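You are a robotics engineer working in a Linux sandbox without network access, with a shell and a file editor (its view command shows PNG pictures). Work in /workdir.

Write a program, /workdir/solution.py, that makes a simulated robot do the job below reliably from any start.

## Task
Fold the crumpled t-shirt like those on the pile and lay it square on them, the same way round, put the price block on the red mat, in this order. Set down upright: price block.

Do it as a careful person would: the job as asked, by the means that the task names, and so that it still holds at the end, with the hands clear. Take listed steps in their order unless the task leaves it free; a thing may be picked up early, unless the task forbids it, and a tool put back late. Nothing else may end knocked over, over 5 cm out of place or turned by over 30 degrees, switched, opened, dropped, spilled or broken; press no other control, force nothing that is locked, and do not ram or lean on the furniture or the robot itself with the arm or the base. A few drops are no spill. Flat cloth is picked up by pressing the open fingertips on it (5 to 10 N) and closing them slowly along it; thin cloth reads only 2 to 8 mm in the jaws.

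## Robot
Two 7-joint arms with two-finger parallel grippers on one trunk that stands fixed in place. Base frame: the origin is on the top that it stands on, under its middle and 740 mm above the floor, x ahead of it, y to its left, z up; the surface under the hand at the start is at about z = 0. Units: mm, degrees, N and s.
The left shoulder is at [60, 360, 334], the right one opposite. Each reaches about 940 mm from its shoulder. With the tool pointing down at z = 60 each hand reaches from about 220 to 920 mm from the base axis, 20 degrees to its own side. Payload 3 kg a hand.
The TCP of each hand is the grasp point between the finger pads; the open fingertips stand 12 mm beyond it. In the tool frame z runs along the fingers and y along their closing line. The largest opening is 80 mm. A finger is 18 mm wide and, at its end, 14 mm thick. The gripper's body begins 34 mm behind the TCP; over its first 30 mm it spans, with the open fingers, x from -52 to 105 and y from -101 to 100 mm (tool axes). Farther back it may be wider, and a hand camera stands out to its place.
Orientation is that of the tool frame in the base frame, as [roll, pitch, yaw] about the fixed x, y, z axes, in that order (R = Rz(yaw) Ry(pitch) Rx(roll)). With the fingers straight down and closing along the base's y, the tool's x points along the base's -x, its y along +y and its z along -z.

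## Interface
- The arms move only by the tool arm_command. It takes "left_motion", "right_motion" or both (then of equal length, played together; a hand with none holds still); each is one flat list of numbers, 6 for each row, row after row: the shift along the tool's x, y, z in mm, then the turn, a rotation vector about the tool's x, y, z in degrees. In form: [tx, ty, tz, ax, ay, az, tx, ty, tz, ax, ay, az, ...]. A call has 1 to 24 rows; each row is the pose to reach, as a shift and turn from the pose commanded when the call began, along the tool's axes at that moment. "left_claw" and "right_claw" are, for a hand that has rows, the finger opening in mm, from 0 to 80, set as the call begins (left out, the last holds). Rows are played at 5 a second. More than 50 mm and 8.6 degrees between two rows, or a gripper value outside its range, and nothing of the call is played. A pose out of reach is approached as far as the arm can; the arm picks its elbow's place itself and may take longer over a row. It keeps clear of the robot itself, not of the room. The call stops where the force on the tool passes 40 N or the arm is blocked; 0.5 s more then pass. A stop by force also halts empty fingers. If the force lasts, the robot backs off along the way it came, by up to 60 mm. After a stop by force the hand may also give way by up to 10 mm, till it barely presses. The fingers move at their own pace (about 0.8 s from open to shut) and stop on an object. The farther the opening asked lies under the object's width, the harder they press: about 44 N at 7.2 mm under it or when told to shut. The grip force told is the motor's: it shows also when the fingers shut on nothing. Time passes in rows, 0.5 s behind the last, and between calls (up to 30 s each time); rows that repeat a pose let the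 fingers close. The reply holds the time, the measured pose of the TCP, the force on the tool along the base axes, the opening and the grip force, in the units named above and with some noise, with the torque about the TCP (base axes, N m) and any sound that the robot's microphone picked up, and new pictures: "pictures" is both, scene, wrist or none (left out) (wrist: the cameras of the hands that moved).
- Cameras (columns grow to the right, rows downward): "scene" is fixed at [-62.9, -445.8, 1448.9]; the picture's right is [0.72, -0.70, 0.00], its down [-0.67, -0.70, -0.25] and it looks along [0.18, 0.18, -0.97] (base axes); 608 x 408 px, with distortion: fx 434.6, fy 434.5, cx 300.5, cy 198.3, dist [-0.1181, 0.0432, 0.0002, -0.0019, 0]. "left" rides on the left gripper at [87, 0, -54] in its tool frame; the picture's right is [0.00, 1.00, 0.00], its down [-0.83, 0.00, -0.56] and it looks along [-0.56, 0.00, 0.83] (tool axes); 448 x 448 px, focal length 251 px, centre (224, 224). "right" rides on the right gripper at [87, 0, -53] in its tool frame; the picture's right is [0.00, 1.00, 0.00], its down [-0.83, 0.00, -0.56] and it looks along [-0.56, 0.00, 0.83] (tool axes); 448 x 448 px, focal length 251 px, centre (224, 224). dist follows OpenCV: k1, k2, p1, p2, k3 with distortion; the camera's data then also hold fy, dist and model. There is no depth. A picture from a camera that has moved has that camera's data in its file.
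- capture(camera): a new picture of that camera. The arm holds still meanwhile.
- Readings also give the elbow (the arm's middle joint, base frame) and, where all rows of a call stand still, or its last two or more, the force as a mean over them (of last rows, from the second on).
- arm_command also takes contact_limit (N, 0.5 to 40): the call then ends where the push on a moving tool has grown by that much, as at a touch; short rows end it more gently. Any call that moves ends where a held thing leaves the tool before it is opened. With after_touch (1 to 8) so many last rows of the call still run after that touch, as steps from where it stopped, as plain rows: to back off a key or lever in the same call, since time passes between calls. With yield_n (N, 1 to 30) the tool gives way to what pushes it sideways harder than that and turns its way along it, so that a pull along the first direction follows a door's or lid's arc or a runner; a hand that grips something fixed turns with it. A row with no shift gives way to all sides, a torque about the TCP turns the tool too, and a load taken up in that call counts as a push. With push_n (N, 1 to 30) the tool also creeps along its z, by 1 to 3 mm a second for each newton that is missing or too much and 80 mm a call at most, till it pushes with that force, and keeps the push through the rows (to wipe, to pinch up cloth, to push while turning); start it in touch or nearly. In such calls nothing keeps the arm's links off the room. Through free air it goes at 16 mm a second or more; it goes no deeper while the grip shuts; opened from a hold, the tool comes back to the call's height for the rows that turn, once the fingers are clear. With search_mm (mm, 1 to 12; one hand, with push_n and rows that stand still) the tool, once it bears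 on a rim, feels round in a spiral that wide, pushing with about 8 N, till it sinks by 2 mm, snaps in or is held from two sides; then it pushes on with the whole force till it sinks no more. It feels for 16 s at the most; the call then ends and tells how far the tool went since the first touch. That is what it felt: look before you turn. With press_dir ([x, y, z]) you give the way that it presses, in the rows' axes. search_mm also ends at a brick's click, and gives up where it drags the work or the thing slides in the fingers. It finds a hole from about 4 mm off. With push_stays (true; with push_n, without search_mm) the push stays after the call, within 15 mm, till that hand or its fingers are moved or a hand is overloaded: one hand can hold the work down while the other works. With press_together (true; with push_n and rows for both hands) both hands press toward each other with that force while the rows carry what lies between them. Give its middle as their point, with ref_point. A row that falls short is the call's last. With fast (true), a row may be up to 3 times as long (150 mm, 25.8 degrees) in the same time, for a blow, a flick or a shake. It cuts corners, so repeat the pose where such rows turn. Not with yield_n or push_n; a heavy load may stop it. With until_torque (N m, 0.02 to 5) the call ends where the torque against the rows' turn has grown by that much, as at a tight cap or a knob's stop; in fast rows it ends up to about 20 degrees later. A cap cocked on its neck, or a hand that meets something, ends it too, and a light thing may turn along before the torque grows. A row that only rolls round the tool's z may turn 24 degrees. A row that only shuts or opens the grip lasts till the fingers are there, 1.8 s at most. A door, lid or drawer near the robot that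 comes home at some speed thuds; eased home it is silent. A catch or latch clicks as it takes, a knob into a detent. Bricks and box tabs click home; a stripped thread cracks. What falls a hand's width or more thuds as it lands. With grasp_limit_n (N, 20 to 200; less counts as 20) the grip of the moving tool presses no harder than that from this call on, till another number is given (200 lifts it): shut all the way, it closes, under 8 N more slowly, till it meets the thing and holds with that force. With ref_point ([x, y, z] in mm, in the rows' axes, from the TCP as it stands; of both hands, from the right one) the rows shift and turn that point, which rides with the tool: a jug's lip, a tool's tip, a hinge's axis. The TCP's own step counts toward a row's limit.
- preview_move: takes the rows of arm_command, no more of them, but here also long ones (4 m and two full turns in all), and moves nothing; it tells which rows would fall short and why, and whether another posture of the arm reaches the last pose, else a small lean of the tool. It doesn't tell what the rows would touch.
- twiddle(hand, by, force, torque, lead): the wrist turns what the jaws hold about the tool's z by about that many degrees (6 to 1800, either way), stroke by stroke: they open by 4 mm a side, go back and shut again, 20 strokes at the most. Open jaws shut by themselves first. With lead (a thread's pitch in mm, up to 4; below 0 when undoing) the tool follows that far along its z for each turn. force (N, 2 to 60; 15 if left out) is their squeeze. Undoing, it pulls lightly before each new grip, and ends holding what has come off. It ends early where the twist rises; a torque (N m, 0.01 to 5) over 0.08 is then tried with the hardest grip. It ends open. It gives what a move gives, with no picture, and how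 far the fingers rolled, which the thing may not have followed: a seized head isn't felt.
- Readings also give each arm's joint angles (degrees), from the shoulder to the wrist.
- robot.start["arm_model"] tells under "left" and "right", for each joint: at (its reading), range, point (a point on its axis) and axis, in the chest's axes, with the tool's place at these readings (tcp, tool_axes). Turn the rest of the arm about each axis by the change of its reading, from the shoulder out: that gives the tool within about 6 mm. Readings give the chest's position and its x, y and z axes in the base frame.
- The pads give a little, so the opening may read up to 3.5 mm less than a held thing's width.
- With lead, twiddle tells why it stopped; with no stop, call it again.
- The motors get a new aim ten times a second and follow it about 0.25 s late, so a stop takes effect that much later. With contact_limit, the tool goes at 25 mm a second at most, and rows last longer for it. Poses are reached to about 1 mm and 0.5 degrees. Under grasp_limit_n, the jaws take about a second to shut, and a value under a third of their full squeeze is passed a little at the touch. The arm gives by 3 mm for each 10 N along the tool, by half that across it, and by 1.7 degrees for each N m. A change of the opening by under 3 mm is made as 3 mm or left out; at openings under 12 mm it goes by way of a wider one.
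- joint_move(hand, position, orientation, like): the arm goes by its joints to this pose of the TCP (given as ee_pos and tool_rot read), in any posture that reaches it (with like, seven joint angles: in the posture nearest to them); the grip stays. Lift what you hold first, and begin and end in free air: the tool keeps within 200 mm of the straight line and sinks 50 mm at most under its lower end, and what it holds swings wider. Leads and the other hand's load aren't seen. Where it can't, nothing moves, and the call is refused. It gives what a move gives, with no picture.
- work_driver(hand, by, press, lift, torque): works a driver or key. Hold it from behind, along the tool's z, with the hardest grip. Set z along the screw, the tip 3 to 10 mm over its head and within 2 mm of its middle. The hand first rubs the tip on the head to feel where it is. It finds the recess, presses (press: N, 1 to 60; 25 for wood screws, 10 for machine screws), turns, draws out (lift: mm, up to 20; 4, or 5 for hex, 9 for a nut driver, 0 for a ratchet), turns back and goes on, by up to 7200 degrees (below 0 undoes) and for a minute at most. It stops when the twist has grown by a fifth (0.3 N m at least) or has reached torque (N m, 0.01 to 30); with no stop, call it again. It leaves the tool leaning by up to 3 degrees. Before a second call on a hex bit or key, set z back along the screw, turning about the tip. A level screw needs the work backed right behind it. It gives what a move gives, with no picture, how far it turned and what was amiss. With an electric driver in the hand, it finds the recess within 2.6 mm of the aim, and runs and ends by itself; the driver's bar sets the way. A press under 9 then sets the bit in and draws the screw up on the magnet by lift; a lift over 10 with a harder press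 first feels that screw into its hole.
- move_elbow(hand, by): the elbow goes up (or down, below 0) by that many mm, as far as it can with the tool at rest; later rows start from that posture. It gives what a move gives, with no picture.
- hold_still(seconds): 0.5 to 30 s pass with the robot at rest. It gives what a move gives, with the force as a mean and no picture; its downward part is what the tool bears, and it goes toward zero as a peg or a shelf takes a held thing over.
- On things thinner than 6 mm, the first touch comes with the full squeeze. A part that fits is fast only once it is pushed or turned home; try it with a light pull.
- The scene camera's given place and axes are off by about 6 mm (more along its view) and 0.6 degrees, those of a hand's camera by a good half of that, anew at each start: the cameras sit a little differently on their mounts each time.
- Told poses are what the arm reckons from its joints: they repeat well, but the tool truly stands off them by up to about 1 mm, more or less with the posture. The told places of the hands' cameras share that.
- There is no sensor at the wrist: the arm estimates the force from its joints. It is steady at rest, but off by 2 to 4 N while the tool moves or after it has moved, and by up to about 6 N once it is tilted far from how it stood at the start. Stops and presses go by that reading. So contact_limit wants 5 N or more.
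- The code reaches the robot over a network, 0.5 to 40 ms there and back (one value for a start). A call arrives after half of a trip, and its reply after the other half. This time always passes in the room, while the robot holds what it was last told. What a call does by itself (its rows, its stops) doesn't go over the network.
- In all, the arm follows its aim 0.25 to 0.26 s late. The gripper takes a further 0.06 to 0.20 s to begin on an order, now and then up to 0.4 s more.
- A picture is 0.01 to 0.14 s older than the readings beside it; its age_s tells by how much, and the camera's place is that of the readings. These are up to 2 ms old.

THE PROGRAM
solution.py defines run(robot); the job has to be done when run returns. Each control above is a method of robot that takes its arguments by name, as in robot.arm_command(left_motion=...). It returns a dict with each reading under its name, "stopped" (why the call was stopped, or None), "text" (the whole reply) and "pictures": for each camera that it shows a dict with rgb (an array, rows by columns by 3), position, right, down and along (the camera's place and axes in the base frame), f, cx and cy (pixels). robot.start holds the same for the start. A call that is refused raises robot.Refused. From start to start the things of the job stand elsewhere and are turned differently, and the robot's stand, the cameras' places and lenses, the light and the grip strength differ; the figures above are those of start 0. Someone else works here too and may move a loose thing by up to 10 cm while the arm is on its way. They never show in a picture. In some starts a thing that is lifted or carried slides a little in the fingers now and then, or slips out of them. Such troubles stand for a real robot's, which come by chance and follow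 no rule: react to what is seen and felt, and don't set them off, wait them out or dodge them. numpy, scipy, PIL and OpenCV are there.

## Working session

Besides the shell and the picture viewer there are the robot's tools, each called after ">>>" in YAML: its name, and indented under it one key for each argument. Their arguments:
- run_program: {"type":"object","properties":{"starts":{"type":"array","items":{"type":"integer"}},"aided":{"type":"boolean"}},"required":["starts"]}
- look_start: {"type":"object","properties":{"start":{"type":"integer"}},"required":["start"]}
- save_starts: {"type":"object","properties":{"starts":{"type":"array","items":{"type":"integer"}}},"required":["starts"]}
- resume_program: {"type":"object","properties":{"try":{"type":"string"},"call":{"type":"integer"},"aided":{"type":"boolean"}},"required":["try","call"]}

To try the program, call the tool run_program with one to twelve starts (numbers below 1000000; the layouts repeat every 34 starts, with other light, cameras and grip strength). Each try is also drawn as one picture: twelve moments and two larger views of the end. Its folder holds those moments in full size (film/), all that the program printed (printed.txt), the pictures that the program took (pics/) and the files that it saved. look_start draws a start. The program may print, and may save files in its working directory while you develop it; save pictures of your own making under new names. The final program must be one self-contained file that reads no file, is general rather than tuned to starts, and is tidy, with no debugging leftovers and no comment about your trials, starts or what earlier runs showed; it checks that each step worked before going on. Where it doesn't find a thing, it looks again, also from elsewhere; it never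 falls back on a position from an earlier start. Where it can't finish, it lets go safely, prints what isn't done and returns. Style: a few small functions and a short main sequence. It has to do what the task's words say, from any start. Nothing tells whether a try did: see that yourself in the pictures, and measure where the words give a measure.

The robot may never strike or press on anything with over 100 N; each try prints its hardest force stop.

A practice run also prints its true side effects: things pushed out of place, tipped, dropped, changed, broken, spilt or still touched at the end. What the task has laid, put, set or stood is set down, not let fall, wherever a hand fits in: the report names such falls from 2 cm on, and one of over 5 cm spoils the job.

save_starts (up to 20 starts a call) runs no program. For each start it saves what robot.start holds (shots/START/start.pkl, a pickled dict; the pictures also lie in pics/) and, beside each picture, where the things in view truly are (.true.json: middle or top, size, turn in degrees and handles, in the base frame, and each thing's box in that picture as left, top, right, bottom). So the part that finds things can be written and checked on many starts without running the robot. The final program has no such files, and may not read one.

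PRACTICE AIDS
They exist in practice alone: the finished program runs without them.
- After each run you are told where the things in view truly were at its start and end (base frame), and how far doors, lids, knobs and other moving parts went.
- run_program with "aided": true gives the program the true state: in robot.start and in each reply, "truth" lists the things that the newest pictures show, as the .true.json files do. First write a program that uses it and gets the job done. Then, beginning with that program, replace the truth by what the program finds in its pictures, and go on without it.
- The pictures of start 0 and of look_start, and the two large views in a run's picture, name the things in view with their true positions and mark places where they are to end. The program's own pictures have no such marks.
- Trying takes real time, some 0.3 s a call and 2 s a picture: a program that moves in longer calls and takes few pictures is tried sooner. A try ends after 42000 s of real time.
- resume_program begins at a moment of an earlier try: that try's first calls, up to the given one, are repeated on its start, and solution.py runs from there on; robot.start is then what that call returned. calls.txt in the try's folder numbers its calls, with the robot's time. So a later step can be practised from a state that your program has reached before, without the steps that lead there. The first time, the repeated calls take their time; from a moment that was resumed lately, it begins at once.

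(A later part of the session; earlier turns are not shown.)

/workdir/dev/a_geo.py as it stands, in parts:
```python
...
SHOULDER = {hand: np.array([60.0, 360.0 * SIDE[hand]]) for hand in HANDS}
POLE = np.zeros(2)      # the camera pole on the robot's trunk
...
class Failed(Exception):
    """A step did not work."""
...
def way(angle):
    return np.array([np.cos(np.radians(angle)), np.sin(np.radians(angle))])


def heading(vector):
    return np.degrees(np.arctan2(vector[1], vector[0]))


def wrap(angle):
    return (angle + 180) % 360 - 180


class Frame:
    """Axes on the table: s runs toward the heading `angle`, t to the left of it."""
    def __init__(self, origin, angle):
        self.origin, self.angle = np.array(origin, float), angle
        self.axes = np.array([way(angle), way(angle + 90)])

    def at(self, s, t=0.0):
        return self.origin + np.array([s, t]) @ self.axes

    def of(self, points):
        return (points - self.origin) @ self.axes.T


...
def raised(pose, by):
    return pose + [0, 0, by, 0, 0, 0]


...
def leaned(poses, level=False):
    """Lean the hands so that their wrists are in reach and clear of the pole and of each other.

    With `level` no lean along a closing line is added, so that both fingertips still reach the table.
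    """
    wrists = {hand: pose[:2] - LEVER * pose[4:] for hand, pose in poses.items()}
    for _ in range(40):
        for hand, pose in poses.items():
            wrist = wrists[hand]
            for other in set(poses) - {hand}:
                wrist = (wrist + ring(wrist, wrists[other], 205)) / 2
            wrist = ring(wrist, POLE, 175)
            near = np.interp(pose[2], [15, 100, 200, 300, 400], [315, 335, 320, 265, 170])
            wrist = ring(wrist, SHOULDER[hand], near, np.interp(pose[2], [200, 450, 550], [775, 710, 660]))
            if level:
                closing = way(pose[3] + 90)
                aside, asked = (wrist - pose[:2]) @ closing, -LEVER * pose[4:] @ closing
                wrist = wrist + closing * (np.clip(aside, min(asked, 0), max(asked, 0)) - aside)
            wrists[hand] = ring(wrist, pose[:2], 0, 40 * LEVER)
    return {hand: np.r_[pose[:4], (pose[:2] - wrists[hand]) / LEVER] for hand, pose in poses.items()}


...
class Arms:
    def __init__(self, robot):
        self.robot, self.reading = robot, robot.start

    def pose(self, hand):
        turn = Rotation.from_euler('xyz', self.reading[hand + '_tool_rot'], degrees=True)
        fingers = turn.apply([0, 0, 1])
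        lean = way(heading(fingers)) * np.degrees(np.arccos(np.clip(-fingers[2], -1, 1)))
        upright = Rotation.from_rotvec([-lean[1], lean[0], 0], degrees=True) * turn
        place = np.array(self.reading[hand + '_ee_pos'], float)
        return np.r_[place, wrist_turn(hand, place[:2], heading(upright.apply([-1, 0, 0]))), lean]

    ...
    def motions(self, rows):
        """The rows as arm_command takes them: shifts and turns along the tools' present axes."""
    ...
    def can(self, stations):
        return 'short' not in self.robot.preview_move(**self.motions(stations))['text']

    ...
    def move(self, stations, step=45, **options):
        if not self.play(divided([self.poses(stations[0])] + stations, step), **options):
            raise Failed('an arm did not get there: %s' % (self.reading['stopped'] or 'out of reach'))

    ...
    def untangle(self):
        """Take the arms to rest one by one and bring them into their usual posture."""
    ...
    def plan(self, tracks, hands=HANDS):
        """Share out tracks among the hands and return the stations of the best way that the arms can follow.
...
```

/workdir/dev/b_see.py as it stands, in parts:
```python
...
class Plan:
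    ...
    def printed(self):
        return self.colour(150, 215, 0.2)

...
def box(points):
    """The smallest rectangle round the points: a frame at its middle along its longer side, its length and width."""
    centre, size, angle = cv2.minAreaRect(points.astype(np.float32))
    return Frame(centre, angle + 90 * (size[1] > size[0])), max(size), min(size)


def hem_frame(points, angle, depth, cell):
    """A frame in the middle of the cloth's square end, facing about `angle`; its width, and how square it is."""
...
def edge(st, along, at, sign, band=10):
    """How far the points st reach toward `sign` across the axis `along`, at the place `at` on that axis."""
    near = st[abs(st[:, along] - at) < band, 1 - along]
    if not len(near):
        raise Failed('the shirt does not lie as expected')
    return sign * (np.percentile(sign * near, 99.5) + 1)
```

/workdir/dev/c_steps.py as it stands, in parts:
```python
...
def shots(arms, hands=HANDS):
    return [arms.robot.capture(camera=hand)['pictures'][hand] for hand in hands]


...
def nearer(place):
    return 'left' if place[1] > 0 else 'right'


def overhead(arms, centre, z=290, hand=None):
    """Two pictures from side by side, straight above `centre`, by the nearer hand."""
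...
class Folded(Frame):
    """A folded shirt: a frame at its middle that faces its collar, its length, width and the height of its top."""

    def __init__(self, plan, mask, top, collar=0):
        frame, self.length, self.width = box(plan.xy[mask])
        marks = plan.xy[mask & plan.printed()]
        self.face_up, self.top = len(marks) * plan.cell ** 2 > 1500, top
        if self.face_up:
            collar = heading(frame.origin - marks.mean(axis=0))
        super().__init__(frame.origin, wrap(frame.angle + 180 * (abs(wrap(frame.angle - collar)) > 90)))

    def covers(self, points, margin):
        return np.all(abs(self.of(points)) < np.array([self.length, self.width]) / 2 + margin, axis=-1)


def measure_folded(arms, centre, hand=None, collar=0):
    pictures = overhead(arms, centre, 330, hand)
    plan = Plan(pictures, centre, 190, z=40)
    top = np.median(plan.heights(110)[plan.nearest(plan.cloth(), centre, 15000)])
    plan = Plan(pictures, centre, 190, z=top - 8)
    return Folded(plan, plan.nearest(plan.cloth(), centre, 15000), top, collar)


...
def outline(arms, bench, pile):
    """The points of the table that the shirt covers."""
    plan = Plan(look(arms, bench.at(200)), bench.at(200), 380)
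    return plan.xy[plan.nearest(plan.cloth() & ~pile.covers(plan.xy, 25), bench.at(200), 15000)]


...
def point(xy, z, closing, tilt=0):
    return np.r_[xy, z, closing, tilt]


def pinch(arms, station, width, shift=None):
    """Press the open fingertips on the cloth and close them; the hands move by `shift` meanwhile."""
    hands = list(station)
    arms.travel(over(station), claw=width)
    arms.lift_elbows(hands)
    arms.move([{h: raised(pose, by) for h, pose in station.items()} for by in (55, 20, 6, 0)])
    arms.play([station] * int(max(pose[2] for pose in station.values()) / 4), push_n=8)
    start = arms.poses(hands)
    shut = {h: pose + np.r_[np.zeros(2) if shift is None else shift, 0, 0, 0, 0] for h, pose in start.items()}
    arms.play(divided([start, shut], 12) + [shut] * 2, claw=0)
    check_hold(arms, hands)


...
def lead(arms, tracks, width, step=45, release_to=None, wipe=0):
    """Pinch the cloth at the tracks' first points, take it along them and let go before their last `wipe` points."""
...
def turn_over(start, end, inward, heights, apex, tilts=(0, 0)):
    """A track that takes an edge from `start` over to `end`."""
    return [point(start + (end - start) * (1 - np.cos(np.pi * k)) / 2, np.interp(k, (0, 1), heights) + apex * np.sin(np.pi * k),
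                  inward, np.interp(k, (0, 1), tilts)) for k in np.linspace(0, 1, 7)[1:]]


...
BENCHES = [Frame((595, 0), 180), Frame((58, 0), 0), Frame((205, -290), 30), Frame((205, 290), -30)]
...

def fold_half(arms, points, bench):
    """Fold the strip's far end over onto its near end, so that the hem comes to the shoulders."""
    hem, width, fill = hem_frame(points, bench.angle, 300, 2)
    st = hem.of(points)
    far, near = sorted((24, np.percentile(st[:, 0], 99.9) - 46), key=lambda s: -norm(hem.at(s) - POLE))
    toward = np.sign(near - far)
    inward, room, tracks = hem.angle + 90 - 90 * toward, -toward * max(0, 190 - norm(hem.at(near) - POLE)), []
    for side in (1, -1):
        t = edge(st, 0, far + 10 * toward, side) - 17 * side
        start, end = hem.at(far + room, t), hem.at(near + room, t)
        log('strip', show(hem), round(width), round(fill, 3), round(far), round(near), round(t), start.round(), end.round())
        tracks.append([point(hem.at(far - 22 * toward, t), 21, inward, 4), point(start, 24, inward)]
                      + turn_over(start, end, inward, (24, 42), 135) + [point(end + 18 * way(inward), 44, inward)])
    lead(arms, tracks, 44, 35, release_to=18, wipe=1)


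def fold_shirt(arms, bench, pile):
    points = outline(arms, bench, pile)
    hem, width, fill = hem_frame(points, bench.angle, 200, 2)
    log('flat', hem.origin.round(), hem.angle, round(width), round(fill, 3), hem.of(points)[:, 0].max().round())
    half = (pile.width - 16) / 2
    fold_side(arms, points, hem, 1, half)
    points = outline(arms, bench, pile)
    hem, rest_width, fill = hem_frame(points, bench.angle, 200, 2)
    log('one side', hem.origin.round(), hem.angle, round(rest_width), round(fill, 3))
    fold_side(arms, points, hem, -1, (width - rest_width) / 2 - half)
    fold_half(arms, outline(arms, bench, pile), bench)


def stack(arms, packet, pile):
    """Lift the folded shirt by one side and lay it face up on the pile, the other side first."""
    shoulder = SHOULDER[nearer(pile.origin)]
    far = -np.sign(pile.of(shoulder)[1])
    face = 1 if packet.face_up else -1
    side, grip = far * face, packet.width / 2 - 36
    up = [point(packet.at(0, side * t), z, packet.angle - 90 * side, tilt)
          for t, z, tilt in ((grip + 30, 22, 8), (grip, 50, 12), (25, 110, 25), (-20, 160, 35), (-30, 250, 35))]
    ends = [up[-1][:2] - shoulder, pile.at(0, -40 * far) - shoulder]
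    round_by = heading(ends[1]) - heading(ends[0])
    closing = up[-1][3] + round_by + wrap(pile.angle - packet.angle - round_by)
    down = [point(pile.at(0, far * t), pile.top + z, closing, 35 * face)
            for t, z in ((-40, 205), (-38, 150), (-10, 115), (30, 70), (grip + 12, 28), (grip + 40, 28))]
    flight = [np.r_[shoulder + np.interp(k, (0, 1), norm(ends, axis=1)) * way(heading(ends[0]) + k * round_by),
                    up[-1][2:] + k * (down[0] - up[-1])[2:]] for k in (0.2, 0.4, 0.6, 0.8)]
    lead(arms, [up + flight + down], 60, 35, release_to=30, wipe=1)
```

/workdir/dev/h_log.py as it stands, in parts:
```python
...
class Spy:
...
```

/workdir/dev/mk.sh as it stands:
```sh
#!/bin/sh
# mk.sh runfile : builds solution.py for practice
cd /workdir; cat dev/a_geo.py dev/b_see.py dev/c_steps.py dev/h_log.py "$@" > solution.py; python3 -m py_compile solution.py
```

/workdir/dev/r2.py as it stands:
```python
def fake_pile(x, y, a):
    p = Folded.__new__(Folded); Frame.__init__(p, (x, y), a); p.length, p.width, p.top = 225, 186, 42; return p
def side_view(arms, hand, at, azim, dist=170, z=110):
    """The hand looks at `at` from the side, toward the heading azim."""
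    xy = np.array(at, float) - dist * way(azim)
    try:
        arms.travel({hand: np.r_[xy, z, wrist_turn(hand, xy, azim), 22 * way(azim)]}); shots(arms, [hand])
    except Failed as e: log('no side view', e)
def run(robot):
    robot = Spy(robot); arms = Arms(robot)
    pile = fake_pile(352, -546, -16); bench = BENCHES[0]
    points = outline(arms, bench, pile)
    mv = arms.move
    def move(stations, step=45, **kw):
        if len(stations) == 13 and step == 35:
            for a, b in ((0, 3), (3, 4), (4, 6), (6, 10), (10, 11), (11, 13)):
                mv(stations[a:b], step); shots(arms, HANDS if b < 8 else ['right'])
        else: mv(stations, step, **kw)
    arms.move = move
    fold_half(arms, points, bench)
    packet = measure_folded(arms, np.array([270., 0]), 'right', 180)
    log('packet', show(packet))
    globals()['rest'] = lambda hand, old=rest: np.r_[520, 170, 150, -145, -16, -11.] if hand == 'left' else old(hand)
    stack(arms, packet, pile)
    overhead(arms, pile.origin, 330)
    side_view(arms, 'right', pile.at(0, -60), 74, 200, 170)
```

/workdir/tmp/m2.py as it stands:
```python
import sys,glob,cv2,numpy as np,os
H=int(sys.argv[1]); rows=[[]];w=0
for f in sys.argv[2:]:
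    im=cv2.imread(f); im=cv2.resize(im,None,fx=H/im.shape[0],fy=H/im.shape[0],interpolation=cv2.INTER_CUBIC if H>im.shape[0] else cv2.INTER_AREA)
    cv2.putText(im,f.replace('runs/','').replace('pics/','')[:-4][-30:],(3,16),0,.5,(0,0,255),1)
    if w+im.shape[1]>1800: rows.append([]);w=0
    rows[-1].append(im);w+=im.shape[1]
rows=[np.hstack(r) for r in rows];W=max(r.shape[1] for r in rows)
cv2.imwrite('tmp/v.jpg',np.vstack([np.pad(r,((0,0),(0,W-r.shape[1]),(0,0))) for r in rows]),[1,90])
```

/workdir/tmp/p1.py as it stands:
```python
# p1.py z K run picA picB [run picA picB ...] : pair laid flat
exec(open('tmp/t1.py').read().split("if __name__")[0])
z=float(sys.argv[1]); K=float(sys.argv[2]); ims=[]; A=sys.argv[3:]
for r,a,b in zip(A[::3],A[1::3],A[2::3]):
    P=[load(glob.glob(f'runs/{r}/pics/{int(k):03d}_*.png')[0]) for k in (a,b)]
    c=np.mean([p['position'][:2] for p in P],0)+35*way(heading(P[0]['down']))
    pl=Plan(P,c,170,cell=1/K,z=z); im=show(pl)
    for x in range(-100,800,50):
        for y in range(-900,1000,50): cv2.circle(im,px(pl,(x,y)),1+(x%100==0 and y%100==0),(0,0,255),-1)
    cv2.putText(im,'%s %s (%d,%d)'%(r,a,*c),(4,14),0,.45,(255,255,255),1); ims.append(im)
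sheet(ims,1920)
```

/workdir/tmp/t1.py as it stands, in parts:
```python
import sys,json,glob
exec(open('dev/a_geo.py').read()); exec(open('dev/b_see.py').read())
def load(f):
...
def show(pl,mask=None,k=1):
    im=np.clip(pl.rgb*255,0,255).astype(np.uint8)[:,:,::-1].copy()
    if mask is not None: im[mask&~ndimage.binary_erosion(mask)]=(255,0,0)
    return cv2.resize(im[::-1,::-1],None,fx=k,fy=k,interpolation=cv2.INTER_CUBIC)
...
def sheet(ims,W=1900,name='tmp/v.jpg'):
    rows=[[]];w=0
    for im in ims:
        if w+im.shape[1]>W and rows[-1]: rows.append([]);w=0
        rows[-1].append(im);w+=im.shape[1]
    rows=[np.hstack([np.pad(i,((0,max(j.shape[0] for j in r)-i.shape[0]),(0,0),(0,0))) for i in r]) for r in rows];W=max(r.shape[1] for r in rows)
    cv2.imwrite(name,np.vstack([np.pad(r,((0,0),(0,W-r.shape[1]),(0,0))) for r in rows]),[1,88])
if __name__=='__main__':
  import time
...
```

View /workdir/tmp/v.jpg

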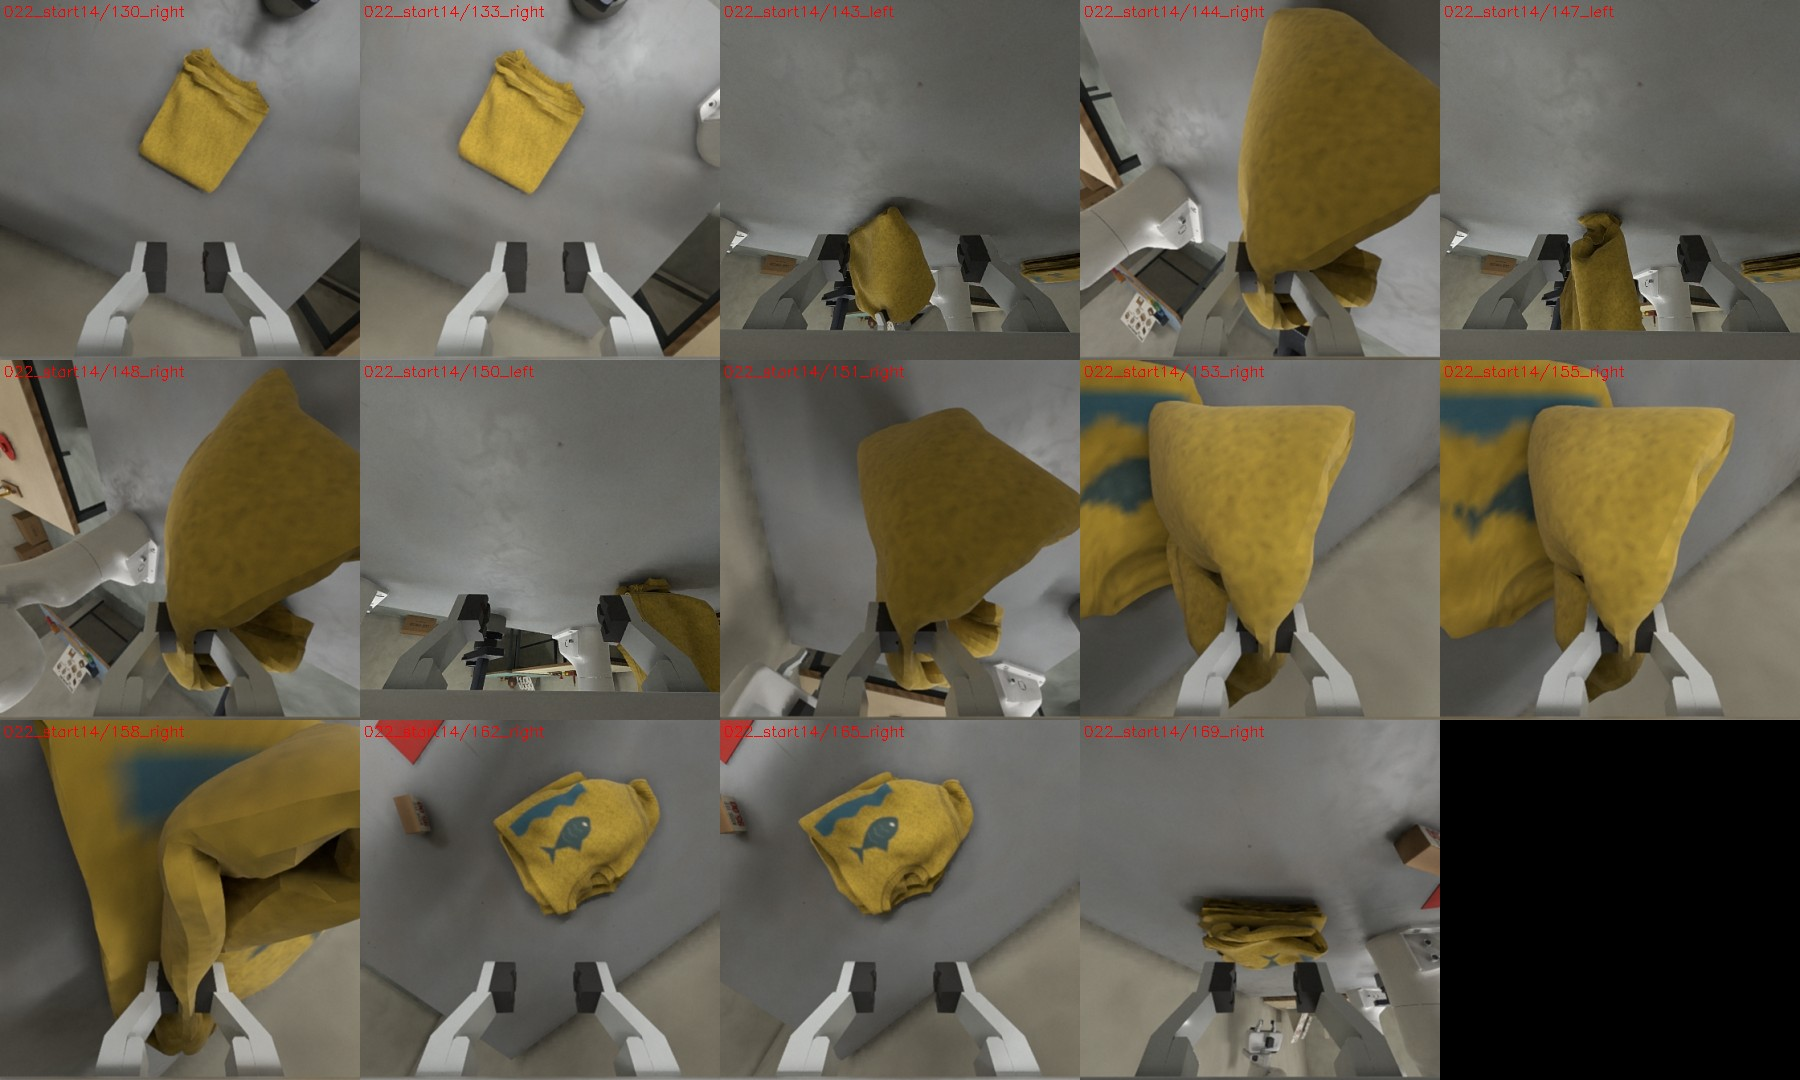

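```bash
cd /workdir; python3 - <<'E'
a=open('dev/a_geo.py').read()
a=a.replace("wrists[other], 205)","wrists[other], 190)")
open('dev/a_geo.py','w').write(a)
c=open('dev/c_steps.py').read()
c=c.replace('''    arms.move([{h: raised(pose, by) for h, pose in station.items()} for by in (55, 20, 6, 0)])
''','''    arms.move([leaned({h: raised(pose, 35) for h, pose in station.items()}), {h: raised(pose, 8) for h, pose in station.items()}, station])
''')
i=c.index("def fold_half"); j=c.index("def fold_shirt")
c=c[:i]+'''def fold_half(arms, points, bench):
    """Fold the collar end over, so that the shoulders come to lie on the hem."""
    hem, width, fill = hem_frame(points, bench.angle, 300, 2)
    st = hem.of(points)
    grip, inward, tracks = np.percentile(st[:, 0], 99.9) - 46, hem.angle + 180, []
    room = max(0, 190 - norm(hem.origin - POLE))
    for side in (1, -1):
        t = edge(st, 0, grip - 10, side) - 16 * side
        start, end = hem.at(room + grip, t), hem.at(room + 20, t)
        log('strip', show(hem), round(width), round(fill, 3), round(grip), round(t), start.round(), end.round())
        tracks.append([point(hem.at(grip + 25, t), 21, inward, 3), point(start, 24, inward)]
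                      + turn_over(start, end, inward, (24, 34), 135) + [point(end + 32 * way(inward), 42, inward, 22)])
    lead(arms, tracks, 50, 35, release_to=18, wipe=1)


'''+c[j:]
c=c.replace('''    def __init__(self, plan, mask, top, collar=0):
        frame, self.length, self.width = box(plan.xy[mask])
        marks = plan.xy[mask & plan.printed()]
        self.face_up, self.top = len(marks) * plan.cell ** 2 > 1500, top
        if self.face_up:
            collar = heading(frame.origin - marks.mean(axis=0))
        super().__init__(frame.origin, wrap(frame.angle + 180 * (abs(wrap(frame.angle - collar)) > 90)))
''','''    def __init__(self, plan, mask, top):
        frame, self.length, self.width = box(plan.xy[mask])
        marks = plan.xy[mask & plan.printed()]
        if len(marks) * plan.cell ** 2 < 500:
            raise Failed('no print shows on the folded shirt')
        super().__init__(frame.origin, wrap(frame.angle + 180 * (frame.of(marks.mean(axis=0))[0] > 0)))
        self.top = top

    def gap(self, points):
        """How far the points are from the shirt."""
        return norm(np.maximum(abs(self.of(points)) - np.array([self.length, self.width]) / 2, 0), axis=-1)
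''')
i=c.index("    def covers"); j=c.index("def measure_folded")
c=c[:i].rstrip()+"\n\n\n"+c[j:]
c=c.replace("~pile.covers(plan.xy, 25)","(pile.gap(plan.xy) > 25)")
c=c.replace("def measure_folded(arms, centre, hand=None, collar=0):","def measure_folded(arms, centre, hand=None):").replace("centre, 15000), top, collar)","centre, 15000), top)")
i=c.index("def stack")
c=c[:i]+'''def towed(packet, grip, bearing, waypoints):
    """Where the folded shirt lies while its point `grip` is drawn through the waypoints, pulling toward `bearing`."""
    line = np.vstack([packet.at(*grip)] + [np.linspace(a, b, int(norm(b - a) / 10) + 2)[1:]
                                           for a, b in zip([packet.at(*grip)] + waypoints, waypoints)])
    smooth = ndimage.uniform_filter1d(np.pad(line, ((4, 4), (0, 0)), 'reflect', reflect_type='odd'), 9, axis=0)[4:-4]
    frames, angle = [], packet.angle
    for last, place in zip(smooth, smooth[1:]):
        angle += wrap(heading(place - last + 90 * way(angle + bearing)) - angle - bearing)
        frames.append(Frame(Frame(place, angle).at(*-grip), angle))
    return frames


def tow_way(packet, pile, obstacles, front):
    """The best way to draw the folded shirt onto the pile: the grip, the way its edge faces, and the shirt's frames."""
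    half, best = np.array([packet.length, packet.width]) / 2, (np.inf,)
    rim = np.array([p for p in product(np.linspace(-1, 1, 5), repeat=2) if max(map(abs, p)) == 1]) * half
    foot = SHOULDER[nearer(pile.origin)][1]
    for normal, skew, run_up, passing in product((90, -90, 0), range(-30, 31, 10), (120, 180, 240), (0, 250, 290, 330, 370)):
        reach, bite = (half[1], 36) if normal else (half[0], 48)
        grip = Frame((0, 0), normal).at(reach - bite, np.clip(reach * np.tan(np.radians(skew)), -55, 55))
        goal = pile.at(*grip)
        waypoints = [np.array([passing, foot])] * bool(passing) + [goal - run_up * way(pile.angle + normal + skew), goal]
        frames = towed(packet, grip, normal + skew, waypoints)
        rims = np.array([frame.origin + rim @ frame.axes for frame in frames])
        free = min((norm(rims - centre, axis=2) - radius).min() for centre, radius in obstacles)
        on_pile = np.flatnonzero(pile.gap(rims).min(axis=1) < 1)[0]
        cost = (3 * max(0, 25 - free) + 2 * max(0, max(frame.origin[0] for frame in frames[5:]) - front)
                + 2 * abs(wrap(frames[-1].angle - pile.angle)) + 0.5 * abs(wrap(frames[on_pile].angle - pile.angle))
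                + 0.015 * skew ** 2 + 0.4 * len(frames) + 20 * (not normal))
        if cost < best[0]:
            best = cost, grip, normal, frames, on_pile
            why = normal, skew, run_up, passing, round(free), round(wrap(frames[-1].angle - pile.angle)), round(wrap(frames[on_pile].angle - pile.angle)), round(cost)
    log('tow', why)
    return best[1:]


def stack(arms, packet, pile, obstacles, front):
    """Pinch one edge of the folded shirt, slide it along the table and draw it up onto the pile."""
    grip, normal, frames, on_pile = tow_way(packet, pile, obstacles, front)
    count, miss = len(frames), wrap(pile.angle - frames[-1].angle)
    inward = pile.angle + normal + 180 + 360 * round((frames[-1].angle - pile.angle) / 360)
    track = [point(packet.at(*grip + 30 * way(normal)), 22, packet.angle + normal + 180, 8)]
    for i in range(2, count - 4, 3):
        z = np.interp(i, [on_pile - 13, on_pile - 2, on_pile + 8], [32, pile.top + 72, pile.top + 85])
        track.append(point(frames[i].at(*grip), z, frames[i].angle + normal + 180 + miss * (i / count) ** 2))
    track += [point(pile.at(*grip + by * way(normal)), pile.top + z, inward) for by, z in ((0, 55), (18, 27), (40, 30))]
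    lead(arms, [track], 60, 35, release_to=30, wipe=1)
'''
open('dev/c_steps.py','w').write(c)
a=open('dev/a_geo.py').read()
a=a.replace('''        return 'short' not in self.robot.preview_move(**self.motions(stations))['text']''','''        some = [stations[i] for i in np.unique(np.linspace(0, len(stations) - 1, 24).round().astype(int))]
        return 'short' not in self.robot.preview_move(**self.motions(some))['text']''')
open('dev/a_geo.py','w').write(a)
E
cat > tmp/w1.py <<'E'
# tow planner on all layouts
exec(open('tmp/t1.py').read().split("if __name__")[0]); exec(open('dev/c_steps.py').read())
import time,pickle
def fake(x,y,a,l=225,w=184):
    p=Folded.__new__(Folded); Frame.__init__(p,(x,y),a); p.length,p.width,p.top=l,w,42; return p
L={4:(250,-614,22,10,-755,690),6:(248,-493,5,93,-698,690),8:(279,-558,20,-21,-793,690),14:(352,-546,-16,116,-693,690),15:(274,-512,13,-17,-713,690),18:(199,-587,-32,-10,-831,690),29:(283,-537,21,65,-742,690),
2:(61,572,167,382,768,445),5:(158,601,-157,390,743,490),7:(145,568,162,374,684,470),17:(177,593,148,326,787,468),20:(43,563,172,273,655,370),21:(185,596,-174,392,667,515),24:(148,555,178,386,724,462),27:(127,640,-169,345,818,428),28:(170,565,156,407,815,475),31:(68,590,-167,352,732,465),32:(186,603,-158,401,729,480),33:(204,548,-159,331,747,518),12:(273,151,173,436,358,520)}
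ims=[]
for k,(x,y,a,bx,by,e) in L.items():
    log=lambda *s: print(k,*s)
    pile=fake(x,y,a); packet=fake(490,0,0) if e>600 else fake(285,0,180) if abs(y)>300 else fake(330,-200,200)
    obs=[(np.array(c,float),r) for c,r in (((60,360),85),((60,-360),85),((-30,360),90),((-30,-360),90),((0,0),50),((bx,by),35))]
    t=time.time(); grip,normal,frames,on=tow_way(packet,pile,obs,e-(130 if e>600 else 70))
    im=np.full((300,375,3),255,np.uint8); s=np.sign(y); P=lambda p:(int(320-p[1]*s*.38),int(265-p[0]*.38))
    for c,r in obs: cv2.circle(im,P(c),int(r*.38),(0,0,0),1)
    cv2.line(im,P((e,-900)),P((e,900)),(0,0,0),1)
    for f,col in [(f,(200,150,0)) for f in frames[::-6]]+[(pile,(0,0,255))]:
        cv2.polylines(im,[np.array([P(f.at(112*i,92*j)) for i,j in ((1,1),(1,-1),(-1,-1),(-1,1))])],True,col,1)
    cv2.polylines(im,[np.array([P(f.at(*grip)) for f in frames])],False,(0,150,0),2); cv2.putText(im,str(k),(4,14),0,.5,(0,0,0),1); ims.append(im)
print(time.time()-t); sheet(ims)
E
python3 tmp/w1.py
```

```text
4 tow (-90, -30, 120, 0, 31, -4, -13, 55)
6 tow (-90, -10, 120, 370, 23, -14, -23, 71)
8 tow (-90, -30, 180, 290, 26, -1, -8, 43)
14 tow (-90, 0, 240, 0, 101, 0, 1, 24)
15 tow (-90, -30, 120, 0, 25, -2, -5, 43)
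18 tow (-90, 0, 240, 0, 39, 0, 3, 29)
29 tow (-90, -30, 240, 290, 26, -1, -11, 46)
2 tow (0, 0, 240, 370, 22, -4, -49, 96)
5 tow (-90, 0, 120, 370, 15, 5, 13, 75)
7 tow (0, -10, 180, 370, 35, -5, -46, 86)
17 tow (0, -20, 240, 370, 30, -1, -20, 68)
20 tow (0, -10, 240, 330, -1, -4, -44, 161)
21 tow (-90, 20, 120, 370, 12, 4, 4, 81)
24 tow (0, -10, 240, 370, 21, -6, -79, 117)
27 tow (-90, 30, 120, 370, 7, 0, -4, 102)
28 tow (0, -10, 180, 370, 43, -5, -46, 85)
31 tow (0, -20, 240, 370, 26, -5, -58, 100)
32 tow (-90, 10, 180, 370, 25, 0, -1, 32)
33 tow (-90, 0, 120, 370, 18, 5, 6, 61)
12 tow (-90, 10, 240, 0, 69, 1, 7, 22)
1.3202002048492432
```

View /workdir/tmp/v.jpg

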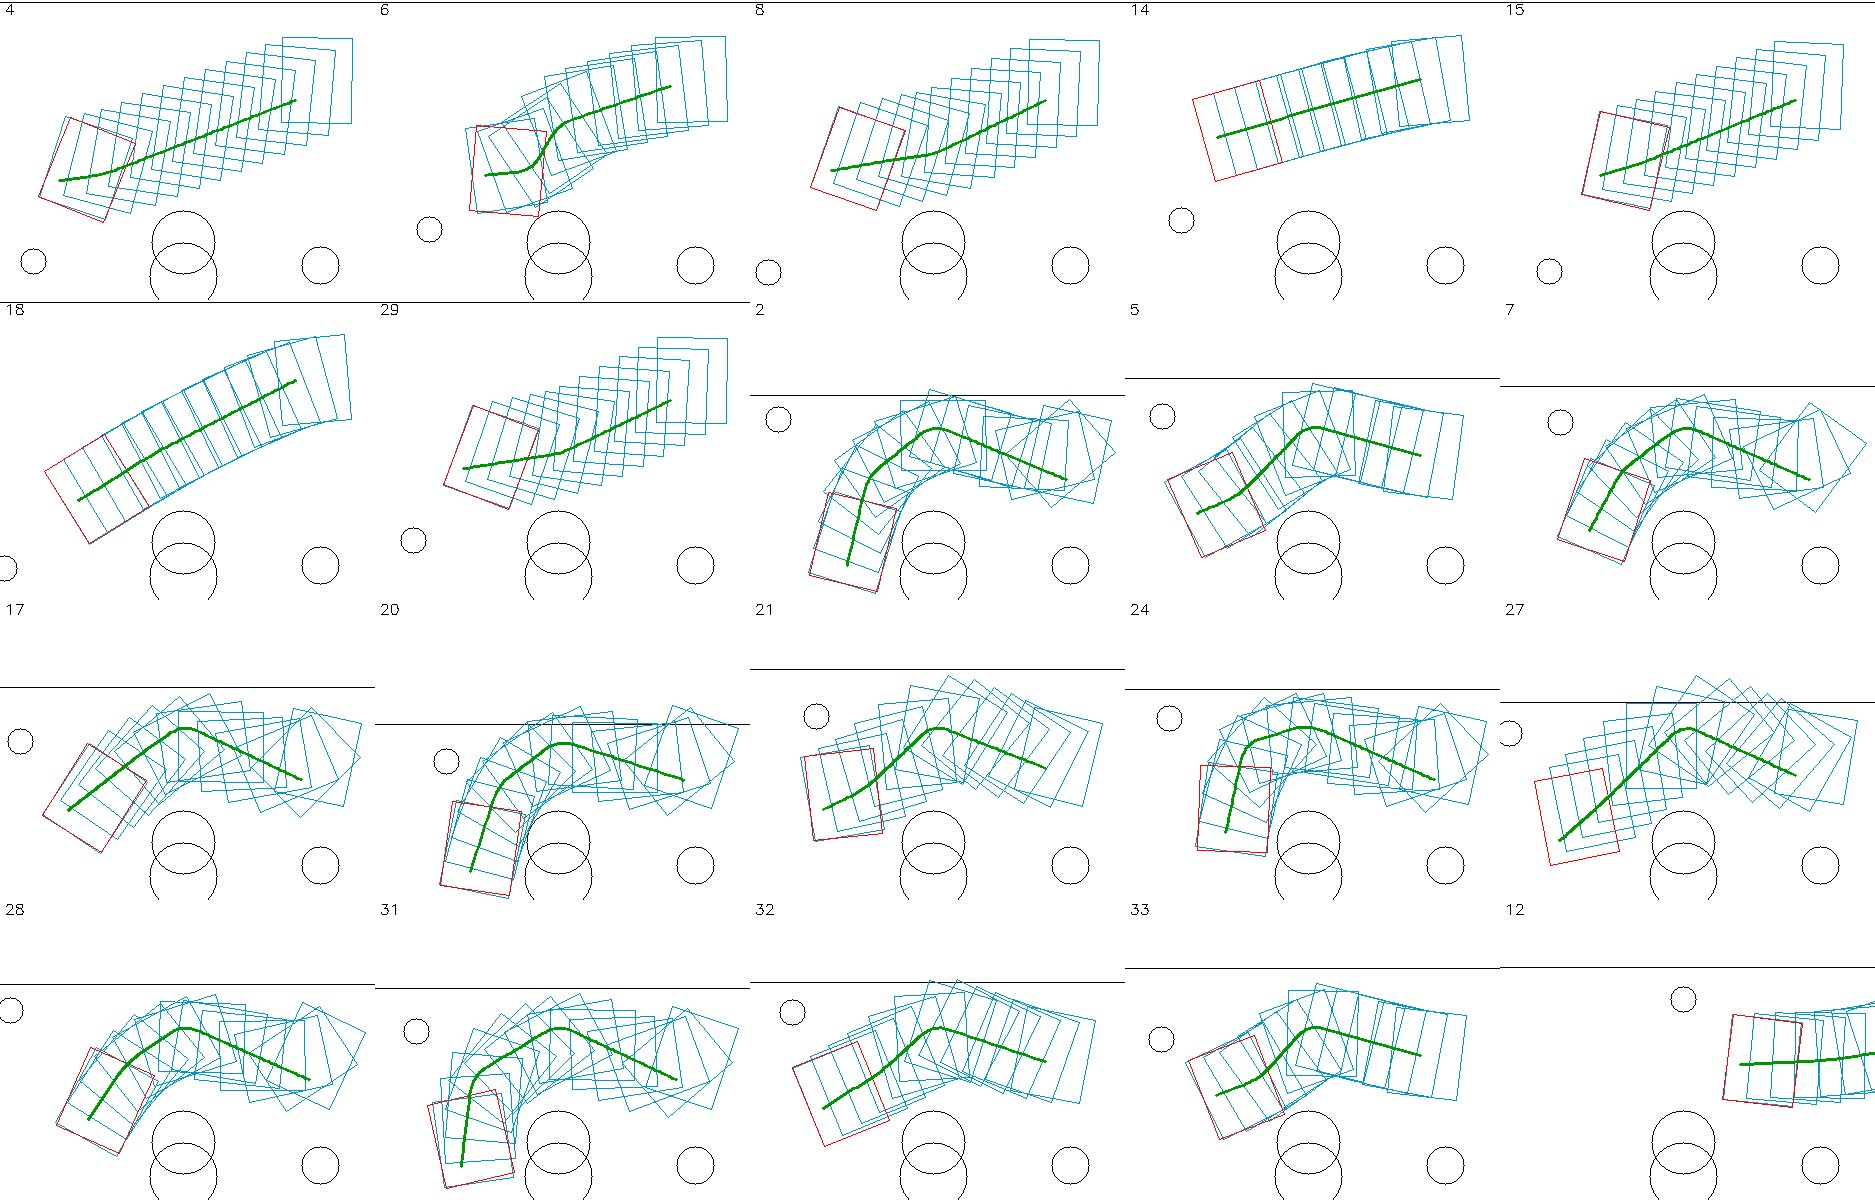

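```bash
cd /workdir; python3 - <<'E'
r=open('dev/r2.py').read()
i=r.index("def run(robot)")
r=r[:i]+'''OBS = [(np.array(c, float), r) for c, r in (((60, 360), 85), ((60, -360), 85), ((-30, 360), 90), ((-30, -360), 90), ((0, 0), 50))]
def run(robot):
    robot = Spy(robot); arms = Arms(robot)
    pile = fake_pile(352, -546, -16); bench = BENCHES[0]
    arms.untangle()
    fold_half(arms, outline(arms, bench, pile), bench)
    packet = measure_folded(arms, np.array([490., 0]), 'right')
    log('packet', show(packet))
    globals()['rest'] = lambda hand, old=rest: np.r_[440, 210, 300, -90, 0, -5.] if hand == 'left' else old(hand)
    mv = arms.move
    def move(stations, step=45, **kw):
        if len(stations) > 12 and step == 35:
            p = raised(arms.pose('right'), 10); p[4:] = 0; shots(arms, ['left'])
            mv([{'right': p}, {'right': p + [-110, 0, 0, 0, 0, 0]}], step); shots(arms, ['left'])
            mv([{'right': p}], step); shots(arms, ['left'])
        mv(stations, step, **kw)
    arms.move = move
    stack(arms, packet, pile, OBS, 560)
    overhead(arms, pile.origin, 330)
    side_view(arms, 'right', pile.at(0, -60), 74, 200, 170)
'''
open('dev/r2.py','w').write(r)
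E
dev/mk.sh dev/r2.py
```

```text
(no output)
```

>>> resume_program:
  try: "013_start14"
  call: 86
  aided: true

```text
start 14: the program ran to its end; ended at 207 s after 59 calls; force stops 0; side effects: none; picture: runs/023_start14/film.png
truly, at the start (base frame, mm): yellow t-shirt middle [204.0, -81.0, 28.0], its own corners (two of the hem, then the upper outer ends) [[138.0, -74.0, 2.0], [182.0, -155.0, 2.0], [217.0, -176.0, 1.0], [146.0, -7.0, 1.0]], the middle of its top edge [305.0, -83.0, 2.0], 20% lying open; price block middle [116.0, -693.0, 17.0], turned 145.0 degrees; red mat top [25.0, -575.0, 3.0], turned -90.0 degrees; folded yellow t-shirt middle [352.0, -546.0, 31.0], turned -106.0 degrees
truly, at the end (base frame, mm): yellow t-shirt middle [352.0, -550.0, 55.0], its own corners (two of the hem, then the upper outer ends) [[427.0, -548.0, 50.0], [398.0, -594.0, 51.0], [344.0, -643.0, 64.0], [372.0, -508.0, 57.0]], the middle of its top edge [458.0, -608.0, 39.0], 29% lying open; price block middle [116.0, -693.0, 17.0], turned 145.0 degrees; red mat top [25.0, -575.0, 3.0], turned -90.0 degrees; folded yellow t-shirt middle [352.0, -546.0, 31.0], turned -106.0 degrees; folded yellow t-shirt middle [362.0, -545.0, 10.0], turned -109.0 degrees
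```

```bash
cd /workdir; grep -v shot runs/023_start14/log.txt | grep -v '^    ' | grep -v ' mov ' | cut -c1-150 | tail -32;  python3 tmp/m2.py 448 $(ls runs/023_start14/pics/*.png | tail -n +4)
```

```text
3 arm 13  t=125.2 real=6  l(330 639 480) F-2 o30.2 j-42,129,-53 r(396 -151 400) F-1 o30.0 j126,130,-44
6 arm 13  t=130.2 real=13  l(330 639 480) F-2 o30.2 j-42,129,-53 r(331 -640 480) F-1 o30.0 j137,128,-57
9 arm 4  t=134.3 real=17  l(329 641 480) F-2 o30.2 j-8,134,-18 r(332 -640 481) F0 o30.0 j137,128,-57
12 arm 4  t=136.9 real=20  l(329 641 480) F-2 o30.2 j-8,134,-18 r(331 -640 480) F-1 o30.0 j140,130,-47
13 joi 0 hand,position,like,orientation t=138.1 real=22  l(330 640 480) F-2 o30.2 j3,135,-9 r(330 -640 480) F-1 o30.0 j140,130,-47
14 joi 0 hand,position,like,orientation t=144.3 real=29  l(330 640 480) F-2 o30.2 j3,135,-9 r(330 -640 480) F-1 o30.0 j3,135,-9
16 arm 13  t=148.2 real=33  l(392 150 403) F0 o30.2 j46,133,21 r(396 -151 400) F-2 o30.0 j46,133,21
strip [583.  -1.] 180.0 182 0.966 382 70 [201. -71.] [563. -71.]
strip [583.  -1.] 180.0 182 0.966 382 -68 [201.  67.] [563.  67.]
23 arm 10  t=154.8 real=43  l(215 81 121) F1 o50.2 j25,166,33 r(211 -86 122) F-1 o50.0 j22,167,33
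26 arm 7  t=159.6 real=57  l(176 67 21) F0 o50.2 j7,167,20 r(176 -70 21) F0 o50.0 j4,166,22
27 arm 5 push_n t=161.1 real=72  l(176 66 16) F6 o50.2 j5,166,20 r(176 -70 16) F9 o49.7 j3,166,23
28 arm 5  t=162.6 real=92  l(201 66 17) F7 o4.3 j4,165,18 r(201 -70 16) F13 o5.4 j2,165,20
29 arm 20  t=167.9 real=172  l(563 70 32) F1 o4.1 j8,120,-2 r(563 -72 29) F1 o4.3 j31,120,-29
30 arm 9  t=171.0 real=225  l(595 66 140) F-2 o18.1 j-12,128,-13 r(595 -71 142) F-2 o17.8 j14,127,-41
32 arm 19  t=176.1 real=241  l(331 640 479) F-1 o18.1 j-29,133,-33 r(535 -26 329) F-1 o17.8 j27,96,-3
35 arm 4  t=178.2 real=245  l(329 640 480) F-2 o18.1 j-28,133,-34 r(508 49 330) F0 o17.8 j32,90,-5
packet [523.  -1.] 2.7 233x181 top 28
tow (-90, 0, 240, 0, 129, 0, -3, 26)
39 arm 13  t=182.5 real=254  l(439 210 302) F-1 o59.4 j-5,147,2 r(528 -84 123) F-1 o60.2 j24,131,-1
41 arm 4  t=184.6 real=266  l(439 210 302) F-1 o59.4 j-5,147,3 r(527 -86 22) F0 o60.2 j17,128,-7
42 arm 5 push_n t=186.1 real=296  l(439 210 302) F-1 o59.4 j-5,147,3 r(528 -84 18) F8 o60.2 j16,128,-7
43 arm 5  t=188.1 real=332  l(439 210 302) F-1 o59.4 j-5,147,3 r(527 -54 21) F10 o8.6 j16,125,-7
45 arm 6  t=189.9 real=360  l(439 210 301) F-1 o59.4 j-5,147,3 r(416 -55 27) F1 o7.6 j8,141,-13
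47 arm 4  t=191.2 real=382  l(439 210 302) F-1 o59.4 j-5,147,3 r(527 -52 31) F0 o7.3 j8,122,-11
49 arm 24  t=196.5 real=475  l(439 210 301) F-1 o59.4 j-5,148,3 r(331 -617 69) F2 o7.6 j-14,159,12
50 arm 8  t=198.8 real=509  l(439 210 301) F-1 o59.4 j-5,147,3 r(326 -635 172) F-1 o29.4 j-21,158,-8
52 arm 8  t=201.0 real=514  l(440 210 300) F-1 o59.4 j-6,148,3 r(348 -599 329) F0 o29.4 j-9,138,-1
55 arm 4  t=202.3 real=517  l(440 210 299) F0 o59.4 j-5,147,3 r(404 -540 331) F0 o29.4 j-4,135,3
58 arm 20  t=206.9 real=525  l(440 210 300) F-1 o59.4 j-5,148,2 r(280 -796 169) F0 o29.4 j-30,125,24
```

View /workdir/tmp/v.jpg

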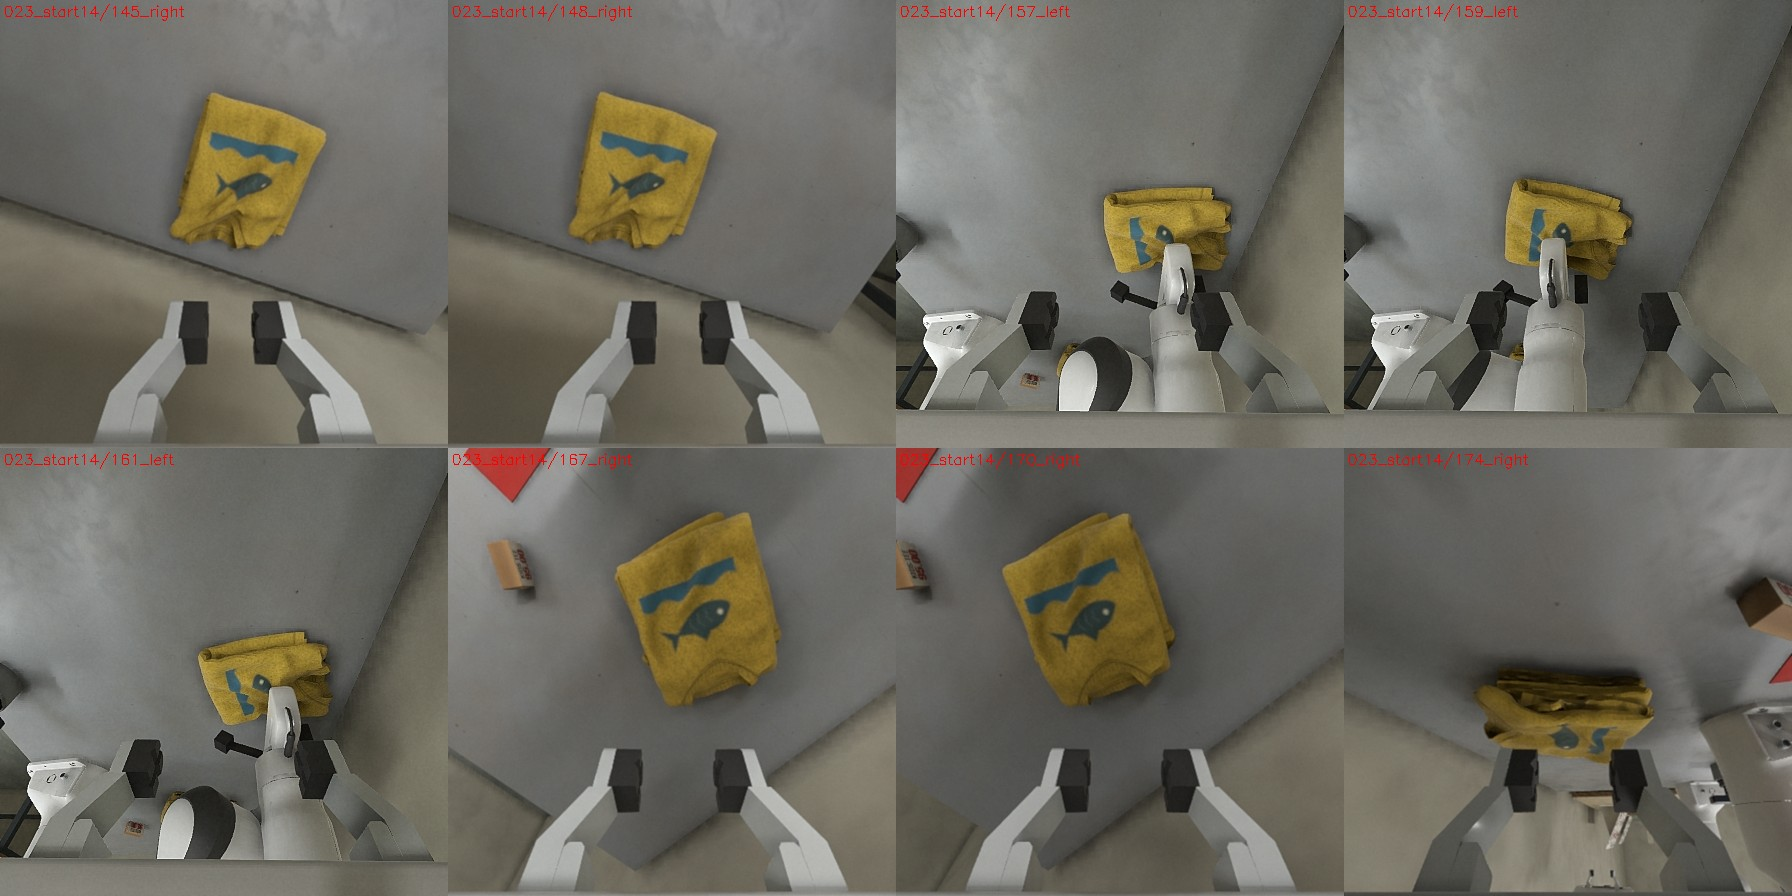

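```bash
cd /workdir; python3 tmp/p1.py 20 1.6 023_start14 145 148; cp tmp/v.jpg tmp/m0.jpg; python3 tmp/p1.py 52 1.6 023_start14 167 170; cp tmp/v.jpg tmp/m1.jpg; python3 -c "
import cv2,numpy as np
a=cv2.imread('/workdir/runs/023_start14/pics/174_right.png')[::-1,::-1][100:260,110:350]
s=cv2.resize(a,None,fx=544/160,fy=544/160,interpolation=cv2.INTER_CUBIC)[:544]
cv2.imwrite('/workdir/tmp/v.jpg',np.hstack([cv2.imread('/workdir/tmp/m0.jpg')[:544],cv2.imread('/workdir/tmp/m1.jpg')[:544],s]))"
```

```text
(no output)
```

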